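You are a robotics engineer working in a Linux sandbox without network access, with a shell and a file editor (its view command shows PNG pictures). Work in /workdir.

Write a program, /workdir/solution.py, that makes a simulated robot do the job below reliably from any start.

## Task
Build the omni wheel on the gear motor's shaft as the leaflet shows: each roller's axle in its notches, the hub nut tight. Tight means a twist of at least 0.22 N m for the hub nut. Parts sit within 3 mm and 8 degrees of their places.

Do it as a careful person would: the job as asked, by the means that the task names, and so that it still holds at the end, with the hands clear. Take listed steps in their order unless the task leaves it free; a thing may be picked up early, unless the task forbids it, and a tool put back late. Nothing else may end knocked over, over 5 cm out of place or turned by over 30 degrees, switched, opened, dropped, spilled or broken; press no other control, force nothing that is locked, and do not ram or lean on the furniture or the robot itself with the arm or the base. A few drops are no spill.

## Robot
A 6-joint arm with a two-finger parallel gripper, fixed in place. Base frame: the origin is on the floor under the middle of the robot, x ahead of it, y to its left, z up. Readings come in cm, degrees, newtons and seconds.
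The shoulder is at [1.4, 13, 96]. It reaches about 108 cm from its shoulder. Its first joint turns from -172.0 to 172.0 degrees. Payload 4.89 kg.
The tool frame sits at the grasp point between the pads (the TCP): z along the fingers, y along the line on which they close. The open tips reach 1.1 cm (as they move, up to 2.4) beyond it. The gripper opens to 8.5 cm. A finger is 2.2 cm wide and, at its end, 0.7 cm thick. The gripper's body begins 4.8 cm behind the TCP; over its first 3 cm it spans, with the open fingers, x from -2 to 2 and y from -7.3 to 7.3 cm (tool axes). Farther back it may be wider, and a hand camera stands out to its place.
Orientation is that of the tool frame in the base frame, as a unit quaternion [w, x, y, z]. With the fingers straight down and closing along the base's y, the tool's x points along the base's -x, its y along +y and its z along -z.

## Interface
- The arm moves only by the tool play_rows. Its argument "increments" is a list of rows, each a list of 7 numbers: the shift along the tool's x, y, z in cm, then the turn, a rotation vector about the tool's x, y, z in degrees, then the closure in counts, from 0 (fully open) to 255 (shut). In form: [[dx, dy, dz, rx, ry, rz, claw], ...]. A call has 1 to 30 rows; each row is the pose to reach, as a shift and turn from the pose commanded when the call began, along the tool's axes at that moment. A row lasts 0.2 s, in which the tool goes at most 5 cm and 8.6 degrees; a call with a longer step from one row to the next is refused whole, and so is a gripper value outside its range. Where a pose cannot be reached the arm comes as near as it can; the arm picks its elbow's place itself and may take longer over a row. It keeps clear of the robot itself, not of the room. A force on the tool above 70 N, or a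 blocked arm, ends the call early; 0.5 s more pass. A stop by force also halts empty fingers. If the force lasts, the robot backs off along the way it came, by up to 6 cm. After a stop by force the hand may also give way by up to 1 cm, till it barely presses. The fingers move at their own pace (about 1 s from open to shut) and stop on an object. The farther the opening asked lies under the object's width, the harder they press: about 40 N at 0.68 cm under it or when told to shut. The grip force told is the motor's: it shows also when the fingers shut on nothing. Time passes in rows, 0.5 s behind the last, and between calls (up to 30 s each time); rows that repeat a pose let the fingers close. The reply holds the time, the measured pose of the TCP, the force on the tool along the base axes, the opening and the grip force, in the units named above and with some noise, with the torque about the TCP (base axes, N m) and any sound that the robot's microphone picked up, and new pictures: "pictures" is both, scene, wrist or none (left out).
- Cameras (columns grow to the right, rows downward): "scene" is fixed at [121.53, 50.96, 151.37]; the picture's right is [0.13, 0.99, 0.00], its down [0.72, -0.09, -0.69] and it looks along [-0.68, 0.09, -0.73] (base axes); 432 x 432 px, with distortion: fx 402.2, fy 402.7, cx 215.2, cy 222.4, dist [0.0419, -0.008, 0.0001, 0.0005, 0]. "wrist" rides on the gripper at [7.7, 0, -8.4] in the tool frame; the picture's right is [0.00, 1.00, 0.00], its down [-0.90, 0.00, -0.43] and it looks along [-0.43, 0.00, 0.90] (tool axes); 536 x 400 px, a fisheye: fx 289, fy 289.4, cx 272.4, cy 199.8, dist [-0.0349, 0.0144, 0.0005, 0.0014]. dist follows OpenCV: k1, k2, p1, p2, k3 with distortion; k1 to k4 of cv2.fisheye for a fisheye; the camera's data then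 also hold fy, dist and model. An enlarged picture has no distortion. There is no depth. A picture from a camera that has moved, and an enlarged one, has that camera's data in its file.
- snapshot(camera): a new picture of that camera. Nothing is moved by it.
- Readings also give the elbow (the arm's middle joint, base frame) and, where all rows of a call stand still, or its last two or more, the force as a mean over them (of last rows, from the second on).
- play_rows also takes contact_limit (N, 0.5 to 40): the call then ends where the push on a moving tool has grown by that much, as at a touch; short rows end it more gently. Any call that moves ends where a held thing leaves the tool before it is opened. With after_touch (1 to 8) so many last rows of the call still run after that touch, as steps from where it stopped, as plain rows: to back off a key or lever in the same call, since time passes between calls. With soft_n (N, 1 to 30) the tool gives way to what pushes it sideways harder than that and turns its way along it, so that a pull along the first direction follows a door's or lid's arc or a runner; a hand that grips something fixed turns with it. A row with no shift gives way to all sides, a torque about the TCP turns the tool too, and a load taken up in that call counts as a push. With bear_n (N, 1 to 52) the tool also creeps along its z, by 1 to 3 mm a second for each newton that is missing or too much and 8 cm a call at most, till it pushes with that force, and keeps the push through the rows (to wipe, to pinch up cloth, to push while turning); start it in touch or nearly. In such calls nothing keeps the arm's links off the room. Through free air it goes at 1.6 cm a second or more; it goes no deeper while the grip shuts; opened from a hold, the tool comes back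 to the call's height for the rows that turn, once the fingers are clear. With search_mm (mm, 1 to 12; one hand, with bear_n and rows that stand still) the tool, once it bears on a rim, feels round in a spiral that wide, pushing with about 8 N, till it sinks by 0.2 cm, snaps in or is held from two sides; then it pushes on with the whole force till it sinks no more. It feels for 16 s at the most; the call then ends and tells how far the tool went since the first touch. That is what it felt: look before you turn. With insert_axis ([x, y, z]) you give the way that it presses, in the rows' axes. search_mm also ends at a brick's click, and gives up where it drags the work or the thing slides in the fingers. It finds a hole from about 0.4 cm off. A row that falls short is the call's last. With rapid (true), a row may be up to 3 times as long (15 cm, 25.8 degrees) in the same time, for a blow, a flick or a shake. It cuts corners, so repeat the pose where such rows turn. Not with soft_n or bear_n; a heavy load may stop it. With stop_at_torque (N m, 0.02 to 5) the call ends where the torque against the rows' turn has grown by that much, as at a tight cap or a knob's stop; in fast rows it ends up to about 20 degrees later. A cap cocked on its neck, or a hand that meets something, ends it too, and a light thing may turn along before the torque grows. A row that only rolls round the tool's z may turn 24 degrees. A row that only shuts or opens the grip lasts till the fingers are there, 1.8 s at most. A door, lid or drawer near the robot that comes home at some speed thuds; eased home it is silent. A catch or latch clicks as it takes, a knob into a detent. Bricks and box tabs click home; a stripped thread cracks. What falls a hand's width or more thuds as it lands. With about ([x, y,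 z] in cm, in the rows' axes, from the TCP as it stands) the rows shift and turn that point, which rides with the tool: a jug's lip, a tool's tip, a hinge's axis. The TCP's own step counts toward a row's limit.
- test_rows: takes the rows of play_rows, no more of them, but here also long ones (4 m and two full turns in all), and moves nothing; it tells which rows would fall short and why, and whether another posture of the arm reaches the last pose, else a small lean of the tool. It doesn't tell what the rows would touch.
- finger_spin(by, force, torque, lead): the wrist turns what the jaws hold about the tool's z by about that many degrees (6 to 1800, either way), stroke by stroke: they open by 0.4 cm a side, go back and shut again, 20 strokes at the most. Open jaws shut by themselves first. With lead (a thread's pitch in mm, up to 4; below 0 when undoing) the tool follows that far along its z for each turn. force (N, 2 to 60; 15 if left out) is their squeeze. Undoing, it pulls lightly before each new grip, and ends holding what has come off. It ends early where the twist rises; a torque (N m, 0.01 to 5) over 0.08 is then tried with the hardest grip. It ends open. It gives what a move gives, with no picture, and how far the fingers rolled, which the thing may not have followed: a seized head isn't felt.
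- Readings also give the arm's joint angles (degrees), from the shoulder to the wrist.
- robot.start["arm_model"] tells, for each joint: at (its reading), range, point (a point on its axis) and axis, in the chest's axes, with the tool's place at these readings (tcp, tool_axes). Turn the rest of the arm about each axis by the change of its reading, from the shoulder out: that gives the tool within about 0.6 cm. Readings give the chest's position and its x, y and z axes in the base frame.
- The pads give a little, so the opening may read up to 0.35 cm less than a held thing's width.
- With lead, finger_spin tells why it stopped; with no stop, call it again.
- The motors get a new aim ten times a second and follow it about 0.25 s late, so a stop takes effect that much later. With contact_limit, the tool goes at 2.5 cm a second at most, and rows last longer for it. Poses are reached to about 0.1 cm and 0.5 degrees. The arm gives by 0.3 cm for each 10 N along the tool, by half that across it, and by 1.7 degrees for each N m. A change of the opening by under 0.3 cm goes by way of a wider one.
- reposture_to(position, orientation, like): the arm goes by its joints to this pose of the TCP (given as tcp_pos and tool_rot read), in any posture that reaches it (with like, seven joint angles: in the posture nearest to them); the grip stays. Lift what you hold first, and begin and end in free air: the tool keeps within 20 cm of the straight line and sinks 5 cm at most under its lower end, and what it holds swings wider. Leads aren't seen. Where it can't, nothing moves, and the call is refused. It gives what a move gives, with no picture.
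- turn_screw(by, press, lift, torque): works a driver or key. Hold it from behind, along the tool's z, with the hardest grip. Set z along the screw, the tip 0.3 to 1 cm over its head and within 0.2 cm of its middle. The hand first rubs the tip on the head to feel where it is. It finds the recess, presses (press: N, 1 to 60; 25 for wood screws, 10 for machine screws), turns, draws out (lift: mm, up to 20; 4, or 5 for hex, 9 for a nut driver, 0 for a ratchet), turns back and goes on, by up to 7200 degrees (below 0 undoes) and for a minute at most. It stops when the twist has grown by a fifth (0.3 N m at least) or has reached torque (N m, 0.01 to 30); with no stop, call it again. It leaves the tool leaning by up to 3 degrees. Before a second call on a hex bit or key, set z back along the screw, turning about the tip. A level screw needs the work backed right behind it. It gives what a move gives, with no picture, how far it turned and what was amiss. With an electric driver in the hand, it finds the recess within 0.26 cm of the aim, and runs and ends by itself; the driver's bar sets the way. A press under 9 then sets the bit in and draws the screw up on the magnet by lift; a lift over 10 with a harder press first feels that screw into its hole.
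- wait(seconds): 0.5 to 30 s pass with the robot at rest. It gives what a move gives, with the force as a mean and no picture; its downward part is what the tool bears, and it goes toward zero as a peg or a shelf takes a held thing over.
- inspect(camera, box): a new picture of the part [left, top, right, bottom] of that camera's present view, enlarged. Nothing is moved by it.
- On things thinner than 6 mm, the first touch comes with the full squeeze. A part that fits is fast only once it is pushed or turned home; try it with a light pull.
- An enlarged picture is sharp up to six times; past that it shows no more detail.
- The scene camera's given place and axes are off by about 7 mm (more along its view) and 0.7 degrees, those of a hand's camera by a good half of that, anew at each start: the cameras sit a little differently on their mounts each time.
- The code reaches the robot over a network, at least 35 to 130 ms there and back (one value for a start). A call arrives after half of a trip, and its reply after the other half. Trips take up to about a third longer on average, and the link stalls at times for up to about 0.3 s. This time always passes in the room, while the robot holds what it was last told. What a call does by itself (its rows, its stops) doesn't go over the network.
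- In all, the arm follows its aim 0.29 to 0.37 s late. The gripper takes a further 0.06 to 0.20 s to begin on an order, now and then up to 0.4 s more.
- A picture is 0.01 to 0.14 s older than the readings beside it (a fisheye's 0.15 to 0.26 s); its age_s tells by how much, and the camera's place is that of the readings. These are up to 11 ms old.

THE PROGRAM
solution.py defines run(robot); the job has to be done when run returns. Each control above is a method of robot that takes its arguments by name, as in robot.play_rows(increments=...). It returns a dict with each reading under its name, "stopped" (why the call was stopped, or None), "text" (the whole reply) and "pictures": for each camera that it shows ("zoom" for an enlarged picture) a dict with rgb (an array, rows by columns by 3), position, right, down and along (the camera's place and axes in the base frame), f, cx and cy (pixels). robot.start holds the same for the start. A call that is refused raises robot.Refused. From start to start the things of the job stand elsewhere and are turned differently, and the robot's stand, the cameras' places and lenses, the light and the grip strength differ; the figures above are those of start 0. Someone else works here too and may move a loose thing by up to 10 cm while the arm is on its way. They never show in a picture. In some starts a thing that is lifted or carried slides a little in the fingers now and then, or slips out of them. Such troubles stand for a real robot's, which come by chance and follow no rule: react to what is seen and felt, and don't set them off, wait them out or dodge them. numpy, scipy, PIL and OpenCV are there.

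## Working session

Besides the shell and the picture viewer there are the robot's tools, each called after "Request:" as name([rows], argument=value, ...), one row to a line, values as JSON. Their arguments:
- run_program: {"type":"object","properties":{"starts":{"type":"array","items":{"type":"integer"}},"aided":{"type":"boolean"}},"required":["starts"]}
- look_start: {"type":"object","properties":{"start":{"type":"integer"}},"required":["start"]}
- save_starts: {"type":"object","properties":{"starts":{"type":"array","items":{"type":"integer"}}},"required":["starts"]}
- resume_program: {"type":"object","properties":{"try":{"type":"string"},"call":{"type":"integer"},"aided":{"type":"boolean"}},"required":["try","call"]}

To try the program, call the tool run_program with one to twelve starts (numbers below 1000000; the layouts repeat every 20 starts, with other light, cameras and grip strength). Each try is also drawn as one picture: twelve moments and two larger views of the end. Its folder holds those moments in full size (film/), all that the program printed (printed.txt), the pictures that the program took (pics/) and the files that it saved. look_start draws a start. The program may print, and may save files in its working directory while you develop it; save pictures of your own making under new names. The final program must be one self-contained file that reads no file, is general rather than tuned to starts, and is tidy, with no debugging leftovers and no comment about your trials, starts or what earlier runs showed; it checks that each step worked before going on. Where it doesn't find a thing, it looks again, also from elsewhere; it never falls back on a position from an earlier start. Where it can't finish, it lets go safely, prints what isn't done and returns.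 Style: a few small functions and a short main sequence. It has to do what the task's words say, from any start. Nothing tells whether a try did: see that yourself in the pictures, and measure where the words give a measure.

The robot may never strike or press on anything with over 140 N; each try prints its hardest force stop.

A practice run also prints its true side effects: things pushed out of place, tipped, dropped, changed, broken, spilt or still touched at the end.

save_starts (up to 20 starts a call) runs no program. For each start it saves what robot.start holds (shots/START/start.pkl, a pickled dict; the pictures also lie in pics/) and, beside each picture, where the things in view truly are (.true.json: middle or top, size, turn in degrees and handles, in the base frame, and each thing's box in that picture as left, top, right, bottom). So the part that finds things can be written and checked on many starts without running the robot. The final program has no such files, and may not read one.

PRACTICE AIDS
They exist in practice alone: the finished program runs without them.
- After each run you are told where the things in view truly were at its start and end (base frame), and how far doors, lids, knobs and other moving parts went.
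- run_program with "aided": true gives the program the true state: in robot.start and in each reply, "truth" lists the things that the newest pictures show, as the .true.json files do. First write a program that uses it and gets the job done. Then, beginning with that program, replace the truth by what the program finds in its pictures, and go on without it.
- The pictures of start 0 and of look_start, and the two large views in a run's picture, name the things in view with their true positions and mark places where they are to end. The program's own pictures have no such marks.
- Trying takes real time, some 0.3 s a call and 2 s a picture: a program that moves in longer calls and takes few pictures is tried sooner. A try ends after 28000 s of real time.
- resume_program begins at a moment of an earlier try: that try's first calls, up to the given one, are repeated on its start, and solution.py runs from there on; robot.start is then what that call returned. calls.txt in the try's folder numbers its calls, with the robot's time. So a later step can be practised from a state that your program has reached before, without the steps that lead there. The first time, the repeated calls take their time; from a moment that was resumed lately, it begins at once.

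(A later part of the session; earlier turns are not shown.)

Request:
run_program(starts=[201,104,110,117,106,113], aided=true)

```text
start 201: the program ran to its end; ended at 1424 s after 837 calls; force stops 0; side effects: none; picture: runs/038_start201/film.png
truly, at the start (base frame, cm): notched hub middle [33.1, 67.8, 75.5], turned -161.0 degrees; hub cover middle [77.0, 72.8, 74.9], turned 75.0 degrees; roller middle [26.4, 49.7, 75.3], turned -69.0 degrees; roller middle [60.6, 61.3, 75.3], turned -52.0 degrees; roller middle [42.8, 53.0, 76.2], turned -93.0 degrees; roller middle [58.3, 48.0, 76.1], turned 33.0 degrees; roller middle [57.7, 69.1, 75.9], turned 98.0 degrees; roller middle [48.4, 76.5, 75.3], turned 84.0 degrees; hub nut middle [78.8, 56.7, 74.8], turned 12.0 degrees; thumb nut middle [18.5, 51.8, 74.8], turned -90.0 degrees
truly, at the end (base frame, cm): notched hub middle [53.0, 66.8, 83.1], turned 180.0 degrees; hub cover middle [53.0, 66.8, 83.7], turned 60.0 degrees; roller middle [50.0, 61.6, 82.4], turned -120.0 degrees; roller middle [56.1, 61.6, 82.4], turned -60.0 degrees; roller middle [47.0, 66.8, 82.4], turned 0.0 degrees; roller middle [55.9, 72.0, 82.4], turned -120.0 degrees; roller middle [49.9, 72.0, 82.4], turned 120.0 degrees; roller middle [59.0, 66.7, 82.4], turned 180.0 degrees; hub nut middle [53.0, 66.8, 85.5], turned 53.0 degrees; roller board middle [54.6, 51.5, 74.5], turned -3.0 degrees; leaflet middle [54.9, 94.0, 87.3], turned 0.0 degrees; laser scanner middle [19.5, 72.8, 75.9], turned 0.0 degrees; thumb nut middle [18.5, 63.8, 74.8], turned -90.0 degrees
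SETBACK (test) found flat (array([78.8, 56.7, 74.8]), 0) 360
SETBACK mount_nut row 4: the held thing left the tool; the command 460
SETBACK mount_nut row 4: the held thing left the tool; the command 527
SETBACK (test) found flat (array([26.9, 60.5, 74.8]), 0) 613
SETBACK mount_nut row 9: the held thing left the tool; the command 658
SETBACK mount_nut row 19: the held thing left the tool; the comman 718
Done: the wheel is built and its nut is tight.

start 104: the program ran to its end; ended at 1304 s after 730 calls; force stops 0; side effects: none; picture: runs/038_start104/film.png
truly, at the start (base frame, cm): notched hub middle [32.1, 64.8, 75.5], turned -178.0 degrees; hub cover middle [72.0, 69.5, 74.9], turned -87.0 degrees; roller middle [24.9, 48.2, 75.3], turned -42.0 degrees; roller middle [44.2, 66.3, 75.3], turned -51.0 degrees; roller middle [47.3, 57.6, 75.7], turned 76.0 degrees; roller middle [64.5, 62.8, 75.4], turned -175.0 degrees; roller middle [58.4, 71.1, 75.3], turned -118.0 degrees; roller middle [71.9, 50.9, 75.3], turned 89.0 degrees; hub nut middle [84.4, 52.6, 74.8], turned 5.0 degrees
truly, at the end (base frame, cm): notched hub middle [53.0, 61.8, 83.1], turned 120.0 degrees; hub cover middle [53.0, 61.8, 83.7], turned -60.0 degrees; roller middle [49.9, 56.6, 82.4], turned -120.0 degrees; roller middle [58.9, 61.7, 82.4], turned 0.0 degrees; roller middle [50.0, 67.0, 82.4], turned 120.0 degrees; roller middle [56.0, 56.7, 82.4], turned -60.0 degrees; roller middle [47.1, 61.7, 82.4], turned 0.0 degrees; roller middle [55.9, 67.0, 82.4], turned 60.0 degrees; hub nut middle [53.0, 61.8, 85.5], turned -68.0 degrees; roller board middle [49.0, 47.5, 74.5], turned 0.0 degrees; leaflet middle [45.8, 90.2, 87.3], turned 7.0 degrees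; laser scanner middle [19.5, 67.8, 75.9], turned 0.0 degrees; thumb nut middle [18.5, 58.8, 74.8], turned -90.0 degrees
SETBACK (test) found flat (array([84.4, 52.6, 74.8]), 0) 386
SETBACK (test) nut lies (array([68.3, 56.4, 74.8]), 0) 495
SETBACK mount_nut test drop 495
SETBACK (test) found flat (array([68.3, 56.4, 74.8]), 0) 526
SETBACK (test) nut lies (array([64.6, 53.5, 74.8]), 0) 637
SETBACK mount_nut test drop 637
Done: the wheel is built and its nut is tight.

start 110: the program ran to its end; ended at 1267 s after 698 calls; force stops 0; side effects: none; picture: runs/038_start110/film.png
truly, at the start (base frame, cm): notched hub middle [44.7, 61.4, 75.5], turned -34.0 degrees; hub cover middle [71.8, 29.6, 74.9], turned -152.0 degrees; roller middle [47.4, 43.4, 75.3], turned -131.0 degrees; roller middle [27.5, 52.5, 75.3], turned -114.0 degrees; roller middle [57.9, 21.5, 75.3], turned 113.0 degrees; roller middle [45.2, 32.5, 76.1], turned 142.0 degrees; roller middle [65.2, 17.7, 75.3], turned 134.0 degrees; roller middle [61.3, 31.7, 75.3], turned 127.0 degrees; hub nut middle [81.4, 18.1, 74.8], turned 8.0 degrees
truly, at the end (base frame, cm): notched hub middle [56.4, 45.1, 83.1], turned -46.0 degrees; hub cover middle [56.4, 45.1, 83.7], turned -166.0 degrees; roller middle [52.3, 49.5, 82.4], turned -46.0 degrees; roller middle [58.2, 50.9, 82.4], turned 74.0 degrees; roller middle [50.6, 43.6, 82.4], turned -166.0 degrees; roller middle [54.7, 39.4, 82.4], turned 73.0 degrees; roller middle [62.2, 46.5, 82.4], turned -166.0 degrees; roller middle [60.5, 40.8, 82.4], turned 134.0 degrees; hub nut middle [56.4, 45.1, 85.5], turned 166.0 degrees; roller board middle [44.1, 35.8, 74.5], turned -42.0 degrees; leaflet middle [78.1,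 60.8, 87.3], turned -54.0 degrees; laser scanner middle [37.0, 73.0, 75.9], turned -45.0 degrees; thumb nut middle [29.9, 67.4, 74.8], turned -135.0 degrees
SETBACK (test) found flat (array([81.4, 18.1, 74.8]), 0) 311
SETBACK (test) nut lies (array([65.4, 40.2, 74.8]), 180) 389
SETBACK mount_nut test drop 389
SETBACK (test) found flat (array([66.8, 31.3, 74.8]), 0) 476
SETBACK (test) nut lies (array([66.1, 31.9, 74.8]), 180) 555
SETBACK mount_nut test drop 555
Done: the wheel is built and its nut is tight.

start 117: the program ran to its end; ended at 2807 s after 1650 calls; force stops 0; side effects: none; picture: runs/038_start117/film.png
truly, at the start (base frame, cm): notched hub middle [80.6, 14.6, 75.5], turned -56.0 degrees; hub cover middle [109.3, -23.9, 74.9], turned -45.0 degrees; roller middle [66.7, 9.3, 75.3], turned 36.0 degrees; roller middle [56.2, 6.7, 75.3], turned 43.0 degrees; roller middle [69.2, -10.1, 75.3], turned 37.0 degrees; roller middle [80.9, -7.5, 75.9], turned -49.0 degrees; roller middle [92.6, 1.1, 75.9], turned -113.0 degrees; roller middle [90.8, -25.0, 75.3], turned 44.0 degrees; hub nut middle [102.4, -7.8, 74.8], turned 42.0 degrees; roller board middle [75.3, -8.1, 74.5], turned -45.0 degrees
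truly, at the end (base frame, cm): notched hub middle [88.2, -0.8, 83.1], turned -102.0 degrees; hub cover middle [88.2, -0.8, 83.7], turned -42.0 degrees; roller middle [87.0, -6.7, 82.4], turned 78.0 degrees; roller middle [82.6, -2.7, 82.4], turned 18.0 degrees; roller middle [92.7, -4.8, 82.4], turned 138.0 degrees; roller middle [83.8, 3.1, 82.4], turned -41.0 degrees; roller middle [93.9, 1.1, 82.4], turned -162.0 degrees; roller middle [89.5, 5.0, 82.4], turned -102.0 degrees; hub nut middle [88.2, -0.8, 85.5], turned 64.0 degrees; roller board middle [75.3, -8.1, 74.5], turned -45.0 degrees; leaflet middle [109.4, 19.1, 87.3], turned -54.0 degrees; laser scanner middle [68.8, 27.1, 75.9], turned -45.0 degrees; thumb nut middle [61.7, 21.4, 74.8], turned -135.0 degrees
SETBACK mount_rollers row 1: the held thing left the tool; the command 198
SETBACK (test) found flat (array([102.4,  -7.8,  74.8]), 0) 383
SETBACK (test) nut lies (array([99.2, -8.7, 75.7]), 94) 459
SETBACK mount_nut test drop 459
SETBACK mount_nut the fingers met something above the standing nut 505
SETBACK mount_nut the fingers met something above the standing nut 554
SETBACK mount_nut the fingers met something above the standing nut 601
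SETBACK mount_nut the fingers met something above the standing nut 648
SETBACK mount_nut the fingers met something above the standing nut 695
SETBACK mount_nut the fingers met something above the standing nut 742
SETBACK mount_cover row 6: the held thing left the tool; the command 1212
SETBACK mount_nut the fingers met something above the standing nut 1305
SETBACK mount_nut the fingers met something above the standing nut 1352
SETBACK mount_nut the fingers met something above the standing nut 1399
SETBACK mount_nut the fingers met something above the standing nut 1446
SETBACK (test) found flat (array([85.3, 15.5, 74.8]), 0) 1516
SETBACK mount_nut row 1: the held thing left the tool; the command 1555
Done: the wheel is built and its nut is tight.

start 106: the program ran to its end; ended at 1287 s after 762 calls; force stops 0; side effects: none; picture: runs/038_start106/film.png
truly, at the start (base frame, cm): notched hub middle [69.1, 28.5, 75.5], turned 86.0 degrees; hub cover middle [97.2, 0.6, 74.9], turned -177.0 degrees; roller middle [52.0, 23.9, 75.3], turned -49.0 degrees; roller middle [76.6, 10.3, 75.9], turned -60.0 degrees; roller middle [52.1, 19.9, 75.3], turned -29.0 degrees; roller middle [61.1, 9.7, 76.2], turned -81.0 degrees; roller middle [79.4, 2.7, 75.5], turned 134.0 degrees; roller middle [88.9, -13.2, 75.3], turned -57.0 degrees; hub nut middle [91.5, 15.4, 74.8], turned 102.0 degrees; thumb nut middle [46.2, 27.1, 74.8], turned -135.0 degrees; thumb nut middle [50.4, 31.3, 74.8], turned -135.0 degrees; thumb nut middle [54.7, 35.6, 74.8], turned -135.0 degrees; stereo camera middle [38.7, 33.8, 75.3], turned -45.0 degrees; stop cap middle [44.1, 37.7, 75.2], turned -45.0 degrees; roller board middle [69.5, 5.1, 74.5], turned -45.0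 degrees; camera mast middle [31.2, 42.8, 79.9], turned -45.0 degrees
truly, at the end (base frame, cm): notched hub middle [81.2, 13.3, 83.1], turned 75.0 degrees; hub cover middle [81.2, 13.3, 83.7], turned -165.0 degrees; roller middle [75.4, 11.8, 82.4], turned -165.0 degrees; roller middle [82.8, 19.0, 82.4], turned -105.0 degrees; roller middle [87.0, 14.8, 82.4], turned -165.0 degrees; roller middle [77.0, 17.5, 82.4], turned -45.0 degrees; roller middle [79.6, 7.5, 82.4], turned 75.0 degrees; roller middle [85.4, 9.0, 82.4], turned -45.0 degrees; hub nut middle [81.2, 13.3, 85.5], turned -143.0 degrees; roller board middle [69.5, 5.0, 74.5], turned -45.0 degrees; leaflet middle [100.9, 37.2, 87.3], turned -43.0 degrees; laser scanner middle [61.7, 41.2, 75.9], turned -45.0 degrees
SETBACK (test) found flat (array([68. , 17.7, 74.8]), 0) 386
SETBACK (test) nut lies (array([68.2, 18.2, 75.7]), 94) 498
SETBACK mount_nut test drop 498
SETBACK (test) found flat (array([63.6, 24.8, 74.8]), 0) 560
SETBACK (test) nut lies (array([68.7, 22. , 75.7]), 94) 639
SETBACK mount_nut test drop 639
Done: the wheel is built and its nut is tight.

start 113: the program ran to its end; ended at 1293 s after 687 calls; force stops 0; side effects: none; picture: runs/038_start113/film.png
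truly, at the start (base frame, cm): notched hub middle [72.4, -38.2, 75.5], turned 93.0 degrees; hub cover middle [45.9, -73.4, 74.9], turned 50.0 degrees; roller middle [54.2, -47.9, 75.9], turned 93.0 degrees; roller middle [55.7, -24.6, 75.3], turned -18.0 degrees; roller middle [51.5, -26.8, 75.3], turned -90.0 degrees; roller middle [52.4, -58.6, 75.3], turned -98.0 degrees; roller middle [60.2, -54.9, 75.9], turned 158.0 degrees; roller middle [43.6, -49.9, 76.1], turned 49.0 degrees; hub nut middle [32.1, -69.1, 74.8], turned -20.0 degrees; roller board middle [52.1, -35.8, 74.5], turned -135.0 degrees; thumb nut middle [73.0, -14.4, 74.8], turned 135.0 degrees; thumb nut middle [77.3, -18.6, 74.8], turned 135.0 degrees
truly, at the end (base frame, cm): notched hub middle [59.2, -49.4, 83.1], turned 105.0 degrees; hub cover middle [59.2, -49.4, 83.7], turned 45.0 degrees; roller middle [53.4, -47.8, 82.4], turned -15.0 degrees; roller middle [63.5, -45.0, 82.4], turned 45.0 degrees; roller middle [57.7, -43.6, 82.4], turned -75.0 degrees; roller middle [60.8, -55.2, 82.4], turned -75.0 degrees; roller middle [55.0, -53.6, 82.4], turned -135.0 degrees; roller middle [65.1, -50.9, 82.4], turned -15.0 degrees; hub nut middle [59.3, -49.4, 85.5], turned -106.0 degrees; roller board middle [52.1, -35.8, 74.5], turned -135.0 degrees; leaflet middle [81.9, -71.5, 87.3], turned -121.0 degrees; laser scanner middle [87.2, -29.9, 75.9], turned -135.0 degrees; thumb nut middle [81.5, -22.8, 74.8], turned 135.0 degrees
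SETBACK (test) found flat (array([ 32.1, -69.1,  74.8]), 0) 358
SETBACK (test) nut lies (array([ 50.9, -59. ,  74.8]), 180) 434
SETBACK mount_nut test drop 434
SETBACK (test) found flat (array([ 41.7, -58.6,  74.8]), 0) 521
SETBACK (test) nut lies (array([ 40.3, -52.8,  74.8]), 0) 595
SETBACK mount_nut test drop 595
Done: the wheel is built and its nut is tight.
```

```bash
cd /workdir; awk '/test drop 459/{f=1} f' runs/038_start117/log.txt | grep -vE "truth err|^saved|^Setback" | sed -n '1,24p' | cut -c1-185; echo ...; grep -B3 "^SETBACK mount_nut row" runs/038_start201/log.txt runs/038_start117/log.txt -h | grep -v "truth err" | cut -c1-170; ls runs/038_start117/dbg | sed -n '75,100p' | tr '\n' ' '
```

```text
SETBACK mount_nut test drop 459
survey {'plate': 1, 'hub': 0, 'cover': 0, 'roller': 1, 'nut': 1, 'upturned nut': 1, 'standing nut': 2}
locate nut [98.38 -9.01 74.84 | 0.0 0.0 0.0] 0.56
locate upturned nut [48.72 18.03 72.42 | 0.0 0.0 0.0] 0.22
locate standing nut [99.26 -8.66 75.02 | 26.9 -3.0 -0.0] 0.74
grasp 15.09 [-0.26 0.00 1.58 | 0.0 -10.0 0.0] 5.15 -1.33
close [98.84 -8.77 75.73 | 26.6 -7.3 -0.0] 0.67
grasp 13.08 [0.00 0.00 1.42 | 0.0 0.0 0.0] 5.15 -1.15
close [98.89 -8.72 75.66 | 25.4 -8.2 0.0] 0.61
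   t=805 [98.57, -8.98, 79.06] ['contact_limit'] stopped: row 5: the force on the tool changed by as F [2.8, -1.8, 0.8] miss [-0.09 -0.10 -2.00 | 0.1 0.2 -0.5]
SETBACK mount_nut the fingers met something above the standing nut 505
survey {'plate': 1, 'hub': 0, 'cover': 0, 'roller': 1, 'nut': 1, 'upturned nut': 1, 'standing nut': 2}
locate nut [98.25 -9.01 75.17 | 0.0 0.0 0.0] 0.54
locate upturned nut [48.81 17.97 72.55 | 0.0 0.0 0.0] 0.22
locate standing nut [99.22 -8.68 75.10 | 26.5 -3.4 -0.0] 0.74
grasp 15.78 [-0.26 0.00 1.58 | 180.0 10.0 0.0] 5.15 -1.34
close [98.99 -8.75 75.64 | 25.3 -3.8 0.0] 0.72
grasp 15.93 [-0.26 0.00 1.58 | 0.0 -10.0 0.0] 5.15 -1.42
close [98.83 -8.77 75.74 | 27.2 -7.0 0.0] 0.7
   t=893 [98.04, -9.76, 80.08] ['contact_limit'] stopped: row 4: the force on the tool changed by as F [3.4, -2.8, 2.3] miss [-0.15 -0.52 -2.89 | 0.1 0.2 -1.4]
SETBACK mount_nut the fingers met something above the standing nut 554
survey {'plate': 1, 'hub': 0, 'cover': 0, 'roller': 1, 'nut': 1, 'upturned nut': 1, 'standing nut': 2}
locate nut [98.05 -9.10 75.53 | 0.0 0.0 0.0] 0.6
locate upturned nut [48.80 17.97 72.57 | 0.0 0.0 0.0] 0.24
...
   t=684 [32.17, 60.86, 77.12] ['contact_limit'] stopped:  F [-0.9, 0.6, -0.8] miss [-0.01 -0.06 0.01 | -0.3 -0.1 -0.2]
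gripped 3.5 [-0.01 -0.06 -0.01 | 0.0 -0.1 0.0]
   t=688 [32.25, 60.24, 81.59] [] stopped: row 4: the held thing left the tool; the c F [0.7, 1.1, 0.4] miss [-0.01 -0.15 0.04 | 0.0 -0.0 -0.1]
SETBACK mount_nut row 4: the held thing left the tool; the command 460
--
   t=794 [30.02, 70.29, 77.15] ['contact_limit'] stopped:  F [0.5, 0.2, -0.2] miss [-0.09 0.07 0.07 | -0.2 0.2 -0.0]
gripped 3.49 [-0.09 0.07 0.05 | -0.2 0.2 -0.0]
   t=798 [30.09, 70.33, 81.74] [] stopped: row 4: the held thing left the tool; the c F [0.2, -0.1, -0.2] miss [-0.07 -0.00 -0.02 | -0.2 0.2 -0.0]
SETBACK mount_nut row 4: the held thing left the tool; the command 527
--
gripped 3.46 [-0.05 -0.03 -0.03 | 0.2 -0.2 0.1]
tip [29.29 55.81 73.98] 30 42.0 -0.67 2.58 [ 68.45  59.01  76.27 -38.45  32.89 -26.12]
   t=995 [29.0, 55.67, 82.47] [] stopped: row 9: the held thing left the tool; the c F [-0.2, 0.6, 0.1] miss [-0.20 0.02 -0.04 | 37.0 -0.1 -0.1]
SETBACK mount_nut row 9: the held thing left the tool; the command 658
--
gripped 3.51 [0.04 -0.04 0.01 | -0.2 0.1 -0.1]
tip [28.29 55.06 73.98] 280 -42.0 0.3 0.82 [  67.49   58.64   76.06 -147.49   35.42   22.57]
   t=1086 [28.32, 55.1, 90.49] [] stopped: row 19: the held thing left the tool; the  F [-0.1, 0.4, 0.0] miss [-0.01 0.03 -0.05 | -1.6 -0.2 0.3]
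SETBACK mount_nut row 19: the held thing left the tool; the comman 718
--
gripped 3.51 [0.01 0.06 0.04 | -0.1 0.1 -0.3]
tip [81.46 18.92 73.98] 10 42.0 -0.67 0.02 [14.17 75.95 76.17 -4.17 41.89 -3.06]
   t=2485 [81.49, 19.06, 81.29] [] stopped: row 1: the held thing left the tool; the c F [1.0, -1.2, -0.1] miss [-0.09 0.03 1.06 | -0.2 42.0 -0.3]
SETBACK mount_nut row 1: the held thing left the tool; the command 1555
075_obst.jpg 076_close.jpg 077_close.jpg 078_chart.jpg 079_locate.jpg 080_locate.jpg 081_locate.jpg 082_obst.jpg 083_close.jpg 084_close.jpg 085_chart.jpg 086_locate.jpg 087_locate.jpg 088_locate.jpg 089_obst.jpg 090_close.jpg 091_close.jpg 092_chart.jpg 093_locate.jpg 094_locate.jpg 095_locate.jpg 096_obst.jpg 097_close.jpg 098_close.jpg 099_chart.jpg 100_locate.jpg 
```

```bash
cd /workdir; ls; cat fin.sh; cat mk.sh; wc -l p*.py sol_final_v3.py
```

```text
an5.py
an5b.py
base.py
cal1.py
cal2.py
col.py
dbg.py
e1.py
e2.py
e3.py
e4.py
e5.py
e6.py
ed.py
eng.py
fin.sh
gv.py
meas.py
mk.sh
mod.py
mont.py
ov.py
p1_sight.py
p2_arm.py
p3_job.py
p4_test.py
pics
runs
shots
sol_final_v1.py
sol_final_v2.py
sol_final_v3.py
sol_v1_dbg.py
sol_v2_dbg.py
solution.py
start0
t1.py
t2.py
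t3.py
v
x0.py
x1.py
x10.py
x2.py
x3.py
x4.py
x5.py
x6.py
x7.py
x8.py
x9.py
cd /workdir; cat p1_sight.py p2_arm.py p3_job.py | grep -v '#DBG$' > solution.py && python3 -c "import solution"
cd /workdir; cat p1_sight.py p2_arm.py p3_job.py $1 dbg.py > solution.py && python3 -c "import solution"
   403 p1_sight.py
   176 p2_arm.py
   799 p3_job.py
    23 p4_test.py
  1228 sol_final_v3.py
  2629 total
```

```bash
cd /workdir; cat p1_sight.py
```

```text
"""Builds the omni wheel on the gear motor: hub, six rollers, cover, nut.

Lengths are in cm. A pose is a 4 x 4 matrix in the base frame.
"""
from collections import namedtuple
from contextlib import suppress
from dataclasses import make_dataclass
from itertools import product

import cv2
import numpy as np
from numpy.linalg import inv, norm
from scipy.spatial.transform import Rotation

# The kit. Heights on the motor count from the bench top, those on the wheel from the hub's underside.
HUB_ARM = [(2.876, 0.42), (5.332, 0.422), (6.993, 1.364), (7.219, 0.595)]
COVER_ARM = [(2.872, 0.418), (5.487, 0.418), (6.935, 1.252), (7.13, 0.58)]
ROLLER_MID, ROLLER_END, ROLLER_HALF = 1.393, 1.083, 2.115
PLATE_HALF, GEARBOX_RADIUS, NUT_RADIUS, NUT_WIDTH = 5.0, 1.85, 1.735, 3.55
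GEARBOX_TOP, SHOULDER, HEX_TOP, SHAFT_TIP = 6.95, 7.6, 10.5, 12.1
ARMS_TOP, COVER_HEIGHT = 1.2, 1.9
AXLE_RADIUS, AXLE_HEIGHT = 6.0, 0.78
THREAD, PITCH_MM, TIGHT_NM = 0.7, 1.25, 0.22

# The robot.
UPPER_ARM, FOREARM, SIDE_STEP, WRIST, HAND = 42.5, 39.2, 13.4, 10.0, 24.2
CAMERA_AT, CAMERA_TILT = (7.69, 0.0, -8.42), 25.5
BENCH_BELOW_CHEST = 22.0
OPEN = 8.53

# Heights over the bench of the empty hand and of a carried part's underside; the hand's distance before a grasp.
TRAVEL, CARRY, OVER_SHAFT, READY = 17.0, 4.5, SHAFT_TIP + 1.2, 6.0
# Something large on the bench is taken for a card that rises so steeply from its edge, to this height.
CARD_SLOPE, CARD_HEIGHT = 2.0, 28.0
# The hand's lean, in degrees, for tipping a fallen nut over, and how far from the motor such a nut is sought.
TIPPING_LEAN, KIT_RADIUS = 42, 45
TRIES = 7


class Setback(Exception):
    """A step did not work out and has to be begun anew."""


# ---------------------------------------------------------------- geometry

def pose_of(shift=(0, 0, 0), turn=(0, 0, 0)):
    """A pose from a shift and a rotation vector in degrees."""
    pose = np.eye(4)
    pose[:3, :3] = cv2.Rodrigues(np.radians(np.array(turn, float)))[0]
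    pose[:3, 3] = shift
    return pose


def spin(degrees):
    return pose_of(turn=(0, 0, degrees))


def raised(pose, height):
    return pose_of((0, 0, height)) @ pose


def turn_of(pose):
    return Rotation.from_matrix(pose[:3, :3]).as_rotvec(degrees=True)


def carry(pose, points):
    return np.asarray(points, float) @ pose[:3, :3].T + pose[:3, 3]


def unit(v):
    return v / (norm(v, axis=-1, keepdims=True) + 1e-12)


def heading(v):
    return np.degrees(np.arctan2(v[1], v[0]))


def toward(degrees):
    return np.array([np.cos(np.radians(degrees)), np.sin(np.radians(degrees)), 0.0])


def slant(axis):
    """Degrees between an axis and straight up."""
    return np.degrees(np.arccos(np.clip(axis[2], -1, 1)))


def apart(a, b):
    """Level distance between two poses."""
    return norm(a[:2, 3] - b[:2, 3])


def circle(radius, count):
    angles = np.arange(count) * 2 * np.pi / count
    return radius * np.c_[np.cos(angles), np.sin(angles)]


def star(half_arm):
    arm = np.vstack([np.array(half_arm) * [1, -1], half_arm[::-1]])
    return np.vstack([arm @ spin(60 * k)[:2, :2].T for k in range(6)])


# ---------------------------------------------------------------- outlines of the parts

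def rim(polygon, height, eye, counts, near_side=False):
    """Points and tangents on a level polygon's edges, on those that face away from the eye or toward it."""
    points, tangents = [], []
    for i, (a, b) in enumerate(zip(polygon, np.roll(polygon, -1, 0))):
        count = counts[i % len(counts)]
        points += [[*(a + (b - a) * (k + 1) / (count + 1)), height] for k in range(count)]
        tangents += [[*unit(b - a), 0]] * count
    points, tangents = np.array(points), np.array(tangents)
    facing = np.cross(unit(eye - points), tangents)[:, 2]
    keep = facing > 0.3 if near_side else facing < 0.05
    return points[keep], tangents[keep]


def star_outline(half_arm, height):
    return lambda eye: rim(star(half_arm), height, eye, [8, 4, 2, 3, 2, 4, 8, 7])


def gearbox_outline(eye):
    return rim(circle(GEARBOX_RADIUS, 96), GEARBOX_TOP, eye, [1])


def nut_outline(eye):
    top = rim(circle(NUT_RADIUS, 96), 1.57, eye, [1])
    foot = rim(circle(NUT_RADIUS, 96), 0.25, eye, [1], near_side=True)
    return np.vstack([top[0], foot[0]]), np.vstack([top[1], foot[1]])


def barrel_outline(mid, outer, half, eye):
    """The silhouette of a barrel along x with these radii and this half length."""
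    bulge = (mid - outer) / half ** 2
    along = np.tile(np.linspace(-0.92, 0.92, int(11.4 * half)) * half, 2)
    radius = mid - bulge * along ** 2
    grazing = np.arccos(np.clip((radius - 2 * bulge * along * (eye[0] - along)) / norm(eye[1:]), -1, 1))
    angle = np.arctan2(eye[2], eye[1]) + grazing * np.repeat([1, -1], len(along) // 2)
    points = [np.c_[along, radius * np.cos(angle), radius * np.sin(angle)]]
    tangents = [unit(np.cross(eye - points[0], np.c_[2 * bulge * along, np.cos(angle), np.sin(angle)]))]
    ring = circle(1, 36)
    for end in (-1, 1):
        edge = np.c_[np.full(36, end * half), outer * ring]
        sight = unit(eye - edge)
        side = (sight * np.c_[np.full(36, 2 * bulge * end * half), ring]).sum(1)
        face = sight[:, 0] * end
        keep = (side > 0.1) & (face < 0) | (side < -0.1) & (face > 0.3)
        points.append(edge[keep])
        tangents.append((np.c_[np.zeros(36), -ring[:, 1], ring[:, 0]] * np.sign(sight[:, :1]))[keep])
    return np.vstack(points), np.vstack(tangents)


def roller_outline(eye):
    return barrel_outline(ROLLER_MID, ROLLER_END, ROLLER_HALF, eye)


def standing_nut_outline(eye):
    return barrel_outline(NUT_RADIUS, NUT_RADIUS, 0.62, eye)


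def upturned_nut_outline(_):
    x, y = circle(1, 72).T
    return np.c_[NUT_RADIUS * x, NUT_RADIUS * y, np.full(72, 0.8)], np.c_[-y, x, np.zeros(72)]


# rest: height of the part's origin when it lies on the bench; period: degrees after which it looks the same;
# rough: how far its true edge may lie from the outline; slack and slide: how far it may be shifted and turned
# from where it is expected, on the bench and in the fingers.
Part = make_dataclass("Part", "name colour outline footprint rest period rough slack slide".split(), eq=False)
BARREL = np.array([(-2.1, -1.1), (-0.8, -1.4), (0.8, -1.4), (2.1, -1.1)])
SQUARE = np.array([(1, -1), (1, 1), (-1, 1), (-1, -1)])
HUB = Part("hub", "blue", star_outline(HUB_ARM, 1.15), star(HUB_ARM), 0.0, 60, 0.05,
           (1, 1, 1, 8, 8, 6), (0.5, 0.5, 0.5, 5, 5, 5))
COVER = Part("cover", "yellow", star_outline(COVER_ARM, 0.46), star(COVER_ARM), 0.0, 60, 0.05, HUB.slack, HUB.slide)
ROLLER = Part("roller", "red", roller_outline, np.vstack([BARREL, -BARREL]), 1.3, 180, 0.05,
              (1, 1, 1, 0, 15, 15), (0.5, 0.2, 0.5, 0, 10, 3))
NUT = Part("nut", "dark", nut_outline, circle(1.8, 24), 0.0, 5, 0.1, (1, 1, 1, 0, 0, 0), (0.01, 0.01, 0.5, 0, 0, 0))
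STANDING_NUT = Part("standing nut", "dark", standing_nut_outline, SQUARE * (0.8, 1.8), 1.75, 180, 0.1,
                    (1, 1, 1, 0, 3, 15), ROLLER.slide)
UPTURNED_NUT = Part("upturned nut", "grey", upturned_nut_outline, NUT.footprint, 0.8, 5, 0.1, NUT.slack, NUT.slide)
PLATE = Part("plate", "dark", None, PLATE_HALF * SQUARE, 0.0, 90, None, None, None)
GEARBOX = Part("gearbox", "bright", gearbox_outline, circle(GEARBOX_RADIUS, 24), 0.0, 5, 0.04, (1, 1, 0, 0, 0, 0), None)
STARS, FALLEN_NUTS = (HUB, COVER), (UPTURNED_NUT, STANDING_NUT)


# ---------------------------------------------------------------- pictures

CHART_COLOURS = ("blue", "red", "yellow", "dark", "grey", "wood", "bench")
CONTRAST = {"blue": (-1, 0, 1), "red": (1, -1.3, 0), "yellow": (0.5, 0.5, -1), "dark": (-0.3, -0.4, -0.3),
            "grey": (0.5, -1, 0.5), "bright": (0, 0.5, 0.5)}


def ramp(x, zero, one):
    return np.clip((x - zero) / (one - zero), 0, 1)


def likeness(pixels, colour):
    """0 to 1 for each pixel; pixels are scaled so that the bench top reads (1, 1, 1)."""
    light = pixels.mean(-1) + 0.01
    r, g, b = np.moveaxis(pixels + 0.01, -1, 0) / (3 * light)
    if colour == "blue":
        return ramp(b - r, 0.10, 0.28)
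    if colour == "red":
        return ramp(r - g, 0.20, 0.38)
    if colour == "yellow":
        return ramp(g - b, 0.15, 0.27) * ramp(g, 0.3, 0.35)
    if colour == "dark":
        return ramp(light, 0.55, 0.35) * ramp(abs(r - b), 0.25, 0.15)
    if colour == "grey":
        return ramp(g, 0.326, 0.318) * ramp(abs(r - b), 0.12, 0.08)
    if colour == "bright":
        return ramp(light * (g + b), 0.27, 0.42)
    if colour == "wood":
        return ramp(r - b, 0.12, 0.16) * ramp(r - b, 0.42, 0.34) * ramp(r - g, 0.28, 0.2)
    return ramp(g, 0.318, 0.326) * ramp(abs(r - b), 0.07, 0.04) * ramp(light, 0.4, 0.55)


class Shot:
    """A picture with its camera. mount is the error of the camera's given place: shift, then turn."""

    def __init__(self, picture, bench_colour, mount):
        self.picture, self.mount = picture, mount
        axes = np.array([picture["right"], picture["down"], picture["along"]]).T
        self.given = pose_of(picture["position"])
        self.given[:3, :3] = Rotation.from_matrix(axes).as_matrix()
        self.tool = self.given @ inv(pose_of(CAMERA_AT, (0, -CAMERA_TILT, 0)) @ spin(90))
        self.pixels = picture["rgb"].astype(np.float32) / np.float32(bench_colour)
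        sample = self.pixels[::4, ::4].reshape(-1, 3)
        light = sample.mean(1)
        bench = (np.ptp(sample, axis=1) < 0.06 * light) & (light > 0.45)
        if bench.sum() > 100:
            self.pixels /= np.median(light[bench])

    def camera(self, mount=None):
        mount = self.mount if mount is None else mount
        return self.given @ pose_of(mount[:3], mount[3:])

    def project(self, points, mount=None):
        pic = self.picture
        seen = carry(inv(self.camera(mount)), points)
        off = norm(seen[..., :2], axis=-1, keepdims=True) + 1e-9
        fisheye = pic.get("model") == "fisheye"
        bend = np.arctan2(off, seen[..., 2:]) if fisheye else off / np.maximum(seen[..., 2:], 1e-3)
        factors = list(pic.get("dist", ()))[:4 if fisheye else 2]
        bend = bend * (1 + sum(k * np.minimum(bend, 1.6) ** (2 * i + 2) for i, k in enumerate(factors)))
        return seen[..., :2] / off * bend * [pic["f"], pic.get("fy", pic["f"])] + [pic["cx"] - 0.5, pic["cy"] - 0.5]

    def sample(self, at):
        at = np.clip(at, -1e4, 1e4).astype(np.float32)
        return cv2.remap(self.pixels, at[..., 0], at[..., 1], cv2.INTER_LINEAR, borderMode=cv2.BORDER_REPLICATE)

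    def shows(self, colour, points):
        """The share of these points at which the picture has this colour."""
        return likeness(self.sample(self.project(points)[None]), colour).mean()

    def inside(self, at, border=4):
        return ((at > border) & (at < np.array(self.pixels.shape[1::-1]) - 1 - border)).all(-1)

    def clear(self, points):
        """Which points are in the picture and, in a hand camera's, not behind the open fingers."""
        good = self.inside(self.project(points))
        if self.picture.get("model") == "radial":
            return good
        seen = unit(carry(inv(self.camera()), points))
        between = (abs(seen[..., 0]) < 0.24) & (seen[..., 1] < 0.5)
        return good & (seen[..., 2] > 0.55) & ((seen[..., 1] < 0.11) | between)


class Chart:
    """The view from straight above onto a level plane, merged from several shots, colour by colour."""

    def __init__(self, shots, centre, half, step=0.25, wheel=None):
        ticks = np.arange(-half, half, step)
        x, y = np.meshgrid(centre[0] + ticks, centre[1] + ticks)
        self.points, self.step = np.dstack([x, y, np.full_like(x, centre[2])]), step
        self.layers = {colour: np.zeros(x.shape, np.float32) for colour in CHART_COLOURS}
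        total = np.full(x.shape, 1e-6, np.float32)
        for shot in shots:
            sight = unit(shot.camera()[:3, 3] - self.points)
            weight = shot.clear(self.points) * sight[..., 2] ** 4
            if wheel is not None:
                passes = self.points + sight * (wheel[2, 3] + 1 - centre[2]) / sight[..., 2:]
                weight *= norm(passes[..., :2] - wheel[:2, 3], axis=-1) > 8.2
            pixels = shot.sample(shot.project(self.points))
            total += weight
            for colour, layer in self.layers.items():
                layer += weight * likeness(pixels, colour)
        for layer in self.layers.values():
            layer /= total
        self.seen = total > 0.01

    def distance_to(self, mask):
        return cv2.distanceTransform(np.uint8(~mask), cv2.DIST_L2, 5) * self.step

    def cells(self, points):
        """Indices of the cells under these points."""
        at = np.clip((points[..., :2] - self.points[0, 0, :2]) / self.step, 0, len(self.points) - 1).astype(int)
        return at[..., 1], at[..., 0]

    def regions(self):
        """The bench top's extent, and where on it something large stands, such as the leaflet."""
        bare = self.distance_to(self.layers["bench"] < 0.6) > 1.5
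        _, labels, sizes, _ = cv2.connectedComponentsWithStats(np.uint8(bare))
        large = np.isin(labels, np.flatnonzero(sizes[:, cv2.CC_STAT_AREA] * self.step ** 2 > 150)) & bare
        top = np.zeros(bare.shape, np.uint8)
        if large.any():
            cv2.fillConvexPoly(top, cv2.convexHull(cv2.findNonZero(np.uint8(large))), 1)
        covered = (self.distance_to(bare) > 2) & self.seen
        core = (self.distance_to(~covered) > 7) & (self.distance_to(top == 0) > 3)
        return self.distance_to(top > 0) < 3, covered & (self.distance_to(core) < 10)

    def erase(self, part, pose):
        """Marks the place from which a part has been taken as bare."""
        near = norm(self.points[..., :2] - pose[:2, 3], axis=-1) < abs(part.footprint).max() + 1
        self.layers["bench"][self.distance_to(near & (self.layers[part.colour] > 0.2)) < 1] = 1

    def stencils(self, part, yaw):
        """The part's footprint and a band round it, each summing to one."""
        size = int(abs(part.footprint).max() * 1.45 / self.step) + int(1 / self.step)
        body = np.zeros((2 * size + 1,) * 2, np.uint8)
        corners = part.footprint @ spin(yaw)[:2, :2].T / self.step + size
        cv2.fillPoly(body, [np.int32(corners * 16)], 1, shift=4)
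        gap = cv2.distanceTransform(1 - body, cv2.DIST_L2, 3) * self.step
        band = (gap > 0.3) & (gap < 1.1)
        return np.float32(body / body.sum()), np.float32(band / band.sum())

    def find(self, part, least=0.4):
        """Level poses at which the part's footprint shows, the best first."""
        own = self.layers[part.colour]
        plain = self.layers["bench"] + self.layers["wood"]
        foreign = own + (0.6 if part.colour == "dark" else 0.1) * (1 - np.minimum(plain, 1))
        yaws = np.arange(0, part.period, 10 if part.period == 180 else 5)
        scores = np.array([cv2.filter2D(own, -1, body) - cv2.filter2D(foreign, -1, band)
                           for body, band in (self.stencils(part, yaw) for yaw in yaws)])
        score, found = scores.max(0), []
        while score.max() > least:
            at = np.unravel_index(score.argmax(), score.shape)
            found.append(pose_of(self.points[at], (0, 0, yaws[scores[(slice(None), *at)].argmax()])))
            dbg_scores.append(round(float(score.max()), 2))  #DBG
            local = carry(inv(found[-1]), self.points)[..., :2]
            score[(abs(local) < abs(part.footprint).max(0) + 0.9).all(-1)] = 0
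        return found


def trace(shot, part, pose, reach):
    """Seeks the part's edge across its expected outline. Gives the points with a hit, the hits, their normals,
    the pixels per cm and how many points were tried."""
    eye = carry(inv(pose), shot.camera()[:3, 3])
    points, tangents = part.outline(eye)
    at = shot.project(carry(pose, points))
    run = unit(shot.project(carry(pose, points + 0.01 * tangents)) - at)
    normals = np.c_[-run[:, 1], run[:, 0]]
    scale = shot.picture["f"] / norm(eye)
    span, k = max(3, int(reach * scale)), 4
    offsets = np.arange(-span - k, span + k + 1)
    profiles = shot.sample(at[:, None] + normals[:, None] * offsets[:, None])
    sums = np.cumsum(np.pad(likeness(profiles, part.colour), ((0, 0), (1, 0))), 1)
    i, rows = np.arange(k, len(offsets) - k), np.arange(len(points))
    steps = (sums[:, i] - sums[:, i - k] - sums[:, i + k + 1] + sums[:, i + 1]) / k
    best = np.argmax(steps - 0.15 * abs(offsets[i]) / span, 1)
    window = profiles[rows[:, None], best[:, None] + np.arange(2 * k + 1)] @ np.float32(CONTRAST[part.colour])
    fall = np.maximum(-np.diff(window), 0) ** 2
    hits = at + normals * (offsets[best] + fall @ (np.arange(2 * k) + 0.5) / (fall.sum(1) + 1e-9))[:, None]
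    good = (steps[rows, best] > 0.55) & shot.inside(hits)
    return points[good], hits[good], normals[good], scale, max(shot.inside(at).sum(), len(points) / 2)


def fit(shots, part, guess, slack, reach=0.8, mount_slack=(0,) * 6):
    """The pose that lays the part's outline on its edges in all shots, the share of the outline that fits in
    the worst shot, and the camera's mount. slack: how far each of shift and turn may differ from the guess."""
    start = np.r_[np.zeros(6), shots[0].mount]
    spread = np.r_[slack, mount_slack].astype(float)
    free, x = np.flatnonzero(spread), start.copy()

    def misses(x):
        pose = guess @ pose_of(x[:3], x[3:6])
        return [((shot.project(carry(pose, points), x[6:]) - hits) * normals).sum(1) / scale
                for shot, (points, hits, normals, scale, _) in zip(shots, marks)]

    for width in reach * np.array([1, 1, 0.6, 0.35, 0.2, 0.1, 0.07]):
        marks = [trace(shot, part, guess @ pose_of(x[:3], x[3:6]), max(width, 2 * part.rough)) for shot in shots]
        noise = max(width / 4, part.rough / 2.5)
        for _ in range(3):
            miss = np.concatenate(misses(x))
            slopes = np.array([np.concatenate(misses(x + 1e-3 * np.eye(12)[i])) - miss for i in free]) / 1e-3
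            weights = 1 / (noise ** 2 + miss ** 2)
            x[free] -= np.linalg.solve(slopes * weights @ slopes.T + np.diag(spread[free] ** -2),
                                       slopes @ (weights * miss) + (x - start)[free] / spread[free] ** 2)
        if any(mount_slack):
            shots[0].mount[:] = x[6:]
    share = min((abs(miss) < part.rough).sum() / mark[4] for miss, mark in zip(misses(x), marks))
    dbg_fit(shots, part, guess @ pose_of(x[:3], x[3:6]), share)  #DBG
    return guess @ pose_of(x[:3], x[3:6]), share


def hexagon_yaw(shots, centres):
    """The heading of a corner of the shaft's hexagon, from the directions of the edges on its top."""
    x, y = np.meshgrid(*[np.arange(-0.9, 0.9, 0.01)] * 2)
    band, total = (np.hypot(x, y) > 0.54) & (np.hypot(x, y) < 0.72), 0
    for shot, centre in zip(shots, centres):
        grey = cv2.GaussianBlur(shot.sample(shot.project(centre + np.dstack([x, y, 0 * x]))).mean(-1), (0, 0), 1.5)
        slope = cv2.Scharr(grey, -1, 1, 0) + 1j * cv2.Scharr(grey, -1, 0, 1)
        total += (abs(slope) ** 2 * np.exp(6j * np.angle(slope)))[band].sum()
    return np.degrees(np.angle(total)) / 6 + 30
```

```bash
cd /workdir; cat p2_arm.py
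```

```text
# ---------------------------------------------------------------- the arm

FINGERS_DOWN = np.diag([-1.0, 1.0, -1.0, 1.0])


def tip(width):
    """How far the finger tips reach beyond the TCP at this opening."""
    return np.sqrt(5.75 ** 2 - (width / 2 - 0.57) ** 2) - 3.3


def backed(pose, distance):
    return pose @ pose_of((0, 0, -distance))


class Arm:
    """Moves the tool. aim is the pose last commanded, from which the next rows count."""

    def __init__(self, robot):
        self.robot, self.reading, self.claw = robot, robot.start, 0
        self.base = np.add(robot.start["chest position"], robot.start["arm_model"]["point"][0])
        self.aim, self.trust = self.pose, 30

    @property
    def pose(self):
        pose = pose_of(self.reading["tcp_pos"])
        pose[:3, :3] = Rotation.from_quat(np.roll(self.reading["tool_rot"], -1)).as_matrix()
        return pose

    @property
    def width(self):
        return self.reading["width"]

    def polar(self, pose):
        """Bearing and radius from the arm's base, height, the tool's twist, and its lean outward and to the left."""
        offset = pose[:3, 3] - self.base
        local = spin(-heading(offset)) @ pose @ FINGERS_DOWN
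        lean = -unit(local[:2, 2]) * slant(local[:3, 2])
        twist = heading((pose_of(turn=(-lean[1], lean[0], 0)) @ local)[:3, 0])
        return np.array([heading(offset), norm(offset[:2]), pose[2, 3], twist, *lean])

    def placed(self, bearing, radius, height, twist=0.0, out=0.0, left=0.0):
        return (pose_of((*self.base[:2], 0), (0, 0, bearing)) @ pose_of((radius, 0, height), (left, -out, 0))
                @ spin(twist) @ FINGERS_DOWN)

    def wrist(self, pose):
        """The forearm's end, the direction from there to the hand's side of the arm, and the last joint's angle."""
        centre = pose[:3, 3] - HAND * pose[:3, 2] - self.base
        side = toward(heading(centre) - np.degrees(np.arcsin(min(1, SIDE_STEP / norm(centre[:2])))) + 90)
        link = unit(np.cross(pose[:3, 2], side))
        end = self.base + centre - WRIST * link - SIDE_STEP * side
        return end, side, heading((-link @ pose[:3, 0], link @ pose[:3, 1]))

    def reaches(self, pose, spare=0.8):
        end, _, roll = self.wrist(pose)
        return norm(end - self.base) < UPPER_ARM + FOREARM - spare and abs(roll) < 165

    def awry(self, pose):
        """0 for an upright hand or one that leans in from the arm's side; more where the wrist swings out."""
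        return max(0, slant(-pose[:3, 2]) - 1.3 * self.polar(pose)[4] - 12) / 4

    def drawn_in(self, pose):
        """The pose, brought toward the base as far as the reach asks."""
        place = self.polar(pose)
        while place[1] > 50 and norm(self.wrist(self.placed(*place))[0] - self.base) > UPPER_ARM + FOREARM - 0.4:
            place[1] -= 0.25
        return self.placed(*place)

    def vantage(self, point, twist=0.0, lean=0.0, height=TRAVEL, aside=0.0):
        """A pose that points at the point from this height above it, leaning no more than the reach asks.
        aside shifts the hand so that its camera comes that much nearer to the line of the fingers."""
        bearing, radius = self.polar(pose_of(point))[:2]
        for out in np.arange(lean, 46, 5):
            pose = self.placed(bearing, radius, point[2], twist, out)
            pose = pose @ pose_of((-aside, 0, -height / np.cos(np.radians(out))))
            if self.reaches(pose, 1.5):
                break
        return self.drawn_in(pose)

    def play(self, poses, **options):
        """Plays one row for each pose; tells whether the call ran to its end."""
        steps = [inv(self.aim) @ pose for pose in poses]
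        rows = [[*map(float, step[:3, 3]), *map(float, turn_of(step)), self.claw] for step in steps]
        self.reading = self.robot.play_rows(increments=rows, **options)
        self.aim = poses[-1]
        if self.reading["stopped"] or "bear_n" in options or apart(self.pose, self.aim) > 2:
            self.resync()
        dbg_play(self, poses, options)  #DBG
        return not self.reading["stopped"]

    def resync(self):
        self.aim, self.trust = self.pose, 0.2

    def move(self, goal, pace=4.5, turn=8.0, rest=2, **options):
        """Goes to the goal on an arc round the base, at most pace cm and turn degrees a row."""
        start, end = self.polar(self.aim), self.polar(goal)
        change = end - start
        way = norm([np.radians(change[0]) * max(start[1], end[1]), *change[1:3]])
        swing = abs(change[0] + change[3]) + norm(change[4:]) + 0.02 * abs(change[0]) * norm(end[4:])
        count = int(max(way / pace, swing / turn)) + 1
        poses = [self.placed(*place) for place in np.linspace(start, end, count + 1)[1:]] + [goal] * rest
        size = 20 if swing > 150 else 30
        if not all(self.play(poses[i:i + size], **options) for i in range(0, len(poses), size)):
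            return False
        if rest and not options and way < 8:
            miss = inv(self.aim) @ self.pose
            self.trust = self.trust + 1 if norm(miss[:3, 3]) < 0.35 else 1.2
            self.aim = self.aim @ pose_of(miss[:3, 3] / self.trust, turn_of(miss) / self.trust)
        return True

    def go(self, goal, **options):
        """A move through free air."""
        if not self.move(goal, **options):
            raise Setback(f"the arm was stopped: {self.reading['stopped']}")

    def grip(self, width):
        """Sets the opening; 0 shuts the fingers with their full force."""
        self.claw = int(np.interp(width, [0, 1.12, 2.15, 3.5, 5.24, 6.85, OPEN], [255, 220, 190, 150, 100, 50, 0]))
        self.play([self.aim])
        self.play([self.aim] * 2)

    def press(self, force, search_mm):
        """Bears straight down and feels round for the way in."""
        down = [float(v) for v in -self.aim[2, :3]]
        self.play([self.aim] * 5, bear_n=force, search_mm=search_mm, insert_axis=down)


# ---------------------------------------------------------------- grasps

# A grasp in the part's frame: the tool's pose, the part's width between the pads, the opening to come with,
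# and what speaks against it.
Grasp = namedtuple("Grasp", "tool width opening cost")


def grasp(twist, pitch, roll, width, lowest, cost, play=1.4, along=0.0):
    """A grasp whose lowest finger corner lies at the height lowest."""
    sin_pitch, sin_roll = np.sin(np.radians([pitch, roll]))
    height = lowest + 1.1 * abs(sin_pitch) + (width / 2 + 1.25) * abs(sin_roll)
    tool = (pose_of((along, 0, 0)) @ spin(twist) @ pose_of(turn=(roll, 0, 0))
            @ pose_of((0.8 * sin_pitch, 0, height), (0, -pitch, 0)) @ FINGERS_DOWN)
    return Grasp(backed(tool, tip(width)), width, width + play, cost + abs(pitch) / 15 + abs(roll) / 15)


def grasps_of(part):
    leans = (0, 10, 20, 30, 38, 45, 52)
    if part is HUB:
        return [grasp(twist, pitch, 0, 2.6, ARMS_TOP + 0.25, 0) for twist in range(0, 360, 60) for pitch in leans]
    if part is COVER:
        return [grasp(twist, pitch, 0, 4.3, 0.72, 0) for twist in range(0, 360, 15) for pitch in leans]
    if part is NUT:
        return [grasp(twist, pitch, 0, NUT_WIDTH, 0.35, 0, 1.6) for twist in range(0, 360, 15) for pitch in leans]
    if part is STANDING_NUT:
        return [grasp(twist, sign * pitch, 0, NUT_WIDTH, -0.9, 0, 1.6)
                for twist, sign, pitch in product((0, 180), (1, -1), leans)]
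    if part is UPTURNED_NUT:
        return [grasp(twist, pitch, 0, NUT_WIDTH, -0.45, -6 * (pitch < 0), 1.6)
                for twist, pitch in product(range(0, 360, 15), (-TIPPING_LEAN, *leans))]
    pitches = sorted({*leans, *(-lean for lean in leans)})
    across = [grasp(twist, pitch, roll, 2.6, lowest, 1.2 * (lowest + 1) + 1.2 - play + abs(along), play, along)
              for twist, pitch, (roll, lowest), play, along
              in product((0, 180), pitches, ((0, -1), (0, -0.6), (12, -1.1), (-12, -1.1)), (1.2, 0.7), (0, 0.5, -0.5))]
    by_pins = [grasp(twist, pitch, 0, 5.8, -1.0, 2.2, 1.0) for twist in (90, 270) for pitch in pitches]
    return across + by_pins


def clearance(arm, tool, width, opening, obstacles):
    """The least distance between the obstacle points and the hand, on its way in along its axis, or the wrist."""
    x, y, z = carry(inv(tool), obstacles).T
    half, end = opening / 2, tip(width)
    boxes = [(0, 1.1, half + 0.75, end), (0, 1.1, half + 1.3, end - 0.6), (0, 1.4, half + 3.1, end - 3.6),
             (0, 2.0, half + 3.7, end - 5.6), (0, 2.0, 7.0, -5.0), (-0.75, 4.6, 3.9, -8.0), (7.0, 3.5, 1.7, -7.8)]
    hand = min(np.maximum(np.maximum(abs(x - mid) - dx, abs(y) - dy), z - dz).min() for mid, dx, dy, dz in boxes)
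    wrist, side, _ = arm.wrist(tool)
    links = [wrist + 7 * k * side for k in range(3)] + [wrist + 8 * k * unit(arm.base - wrist) for k in (1, 2)]
    return min(hand, min(norm(obstacles - link, axis=1).min() for link in links) - 5.5)
```

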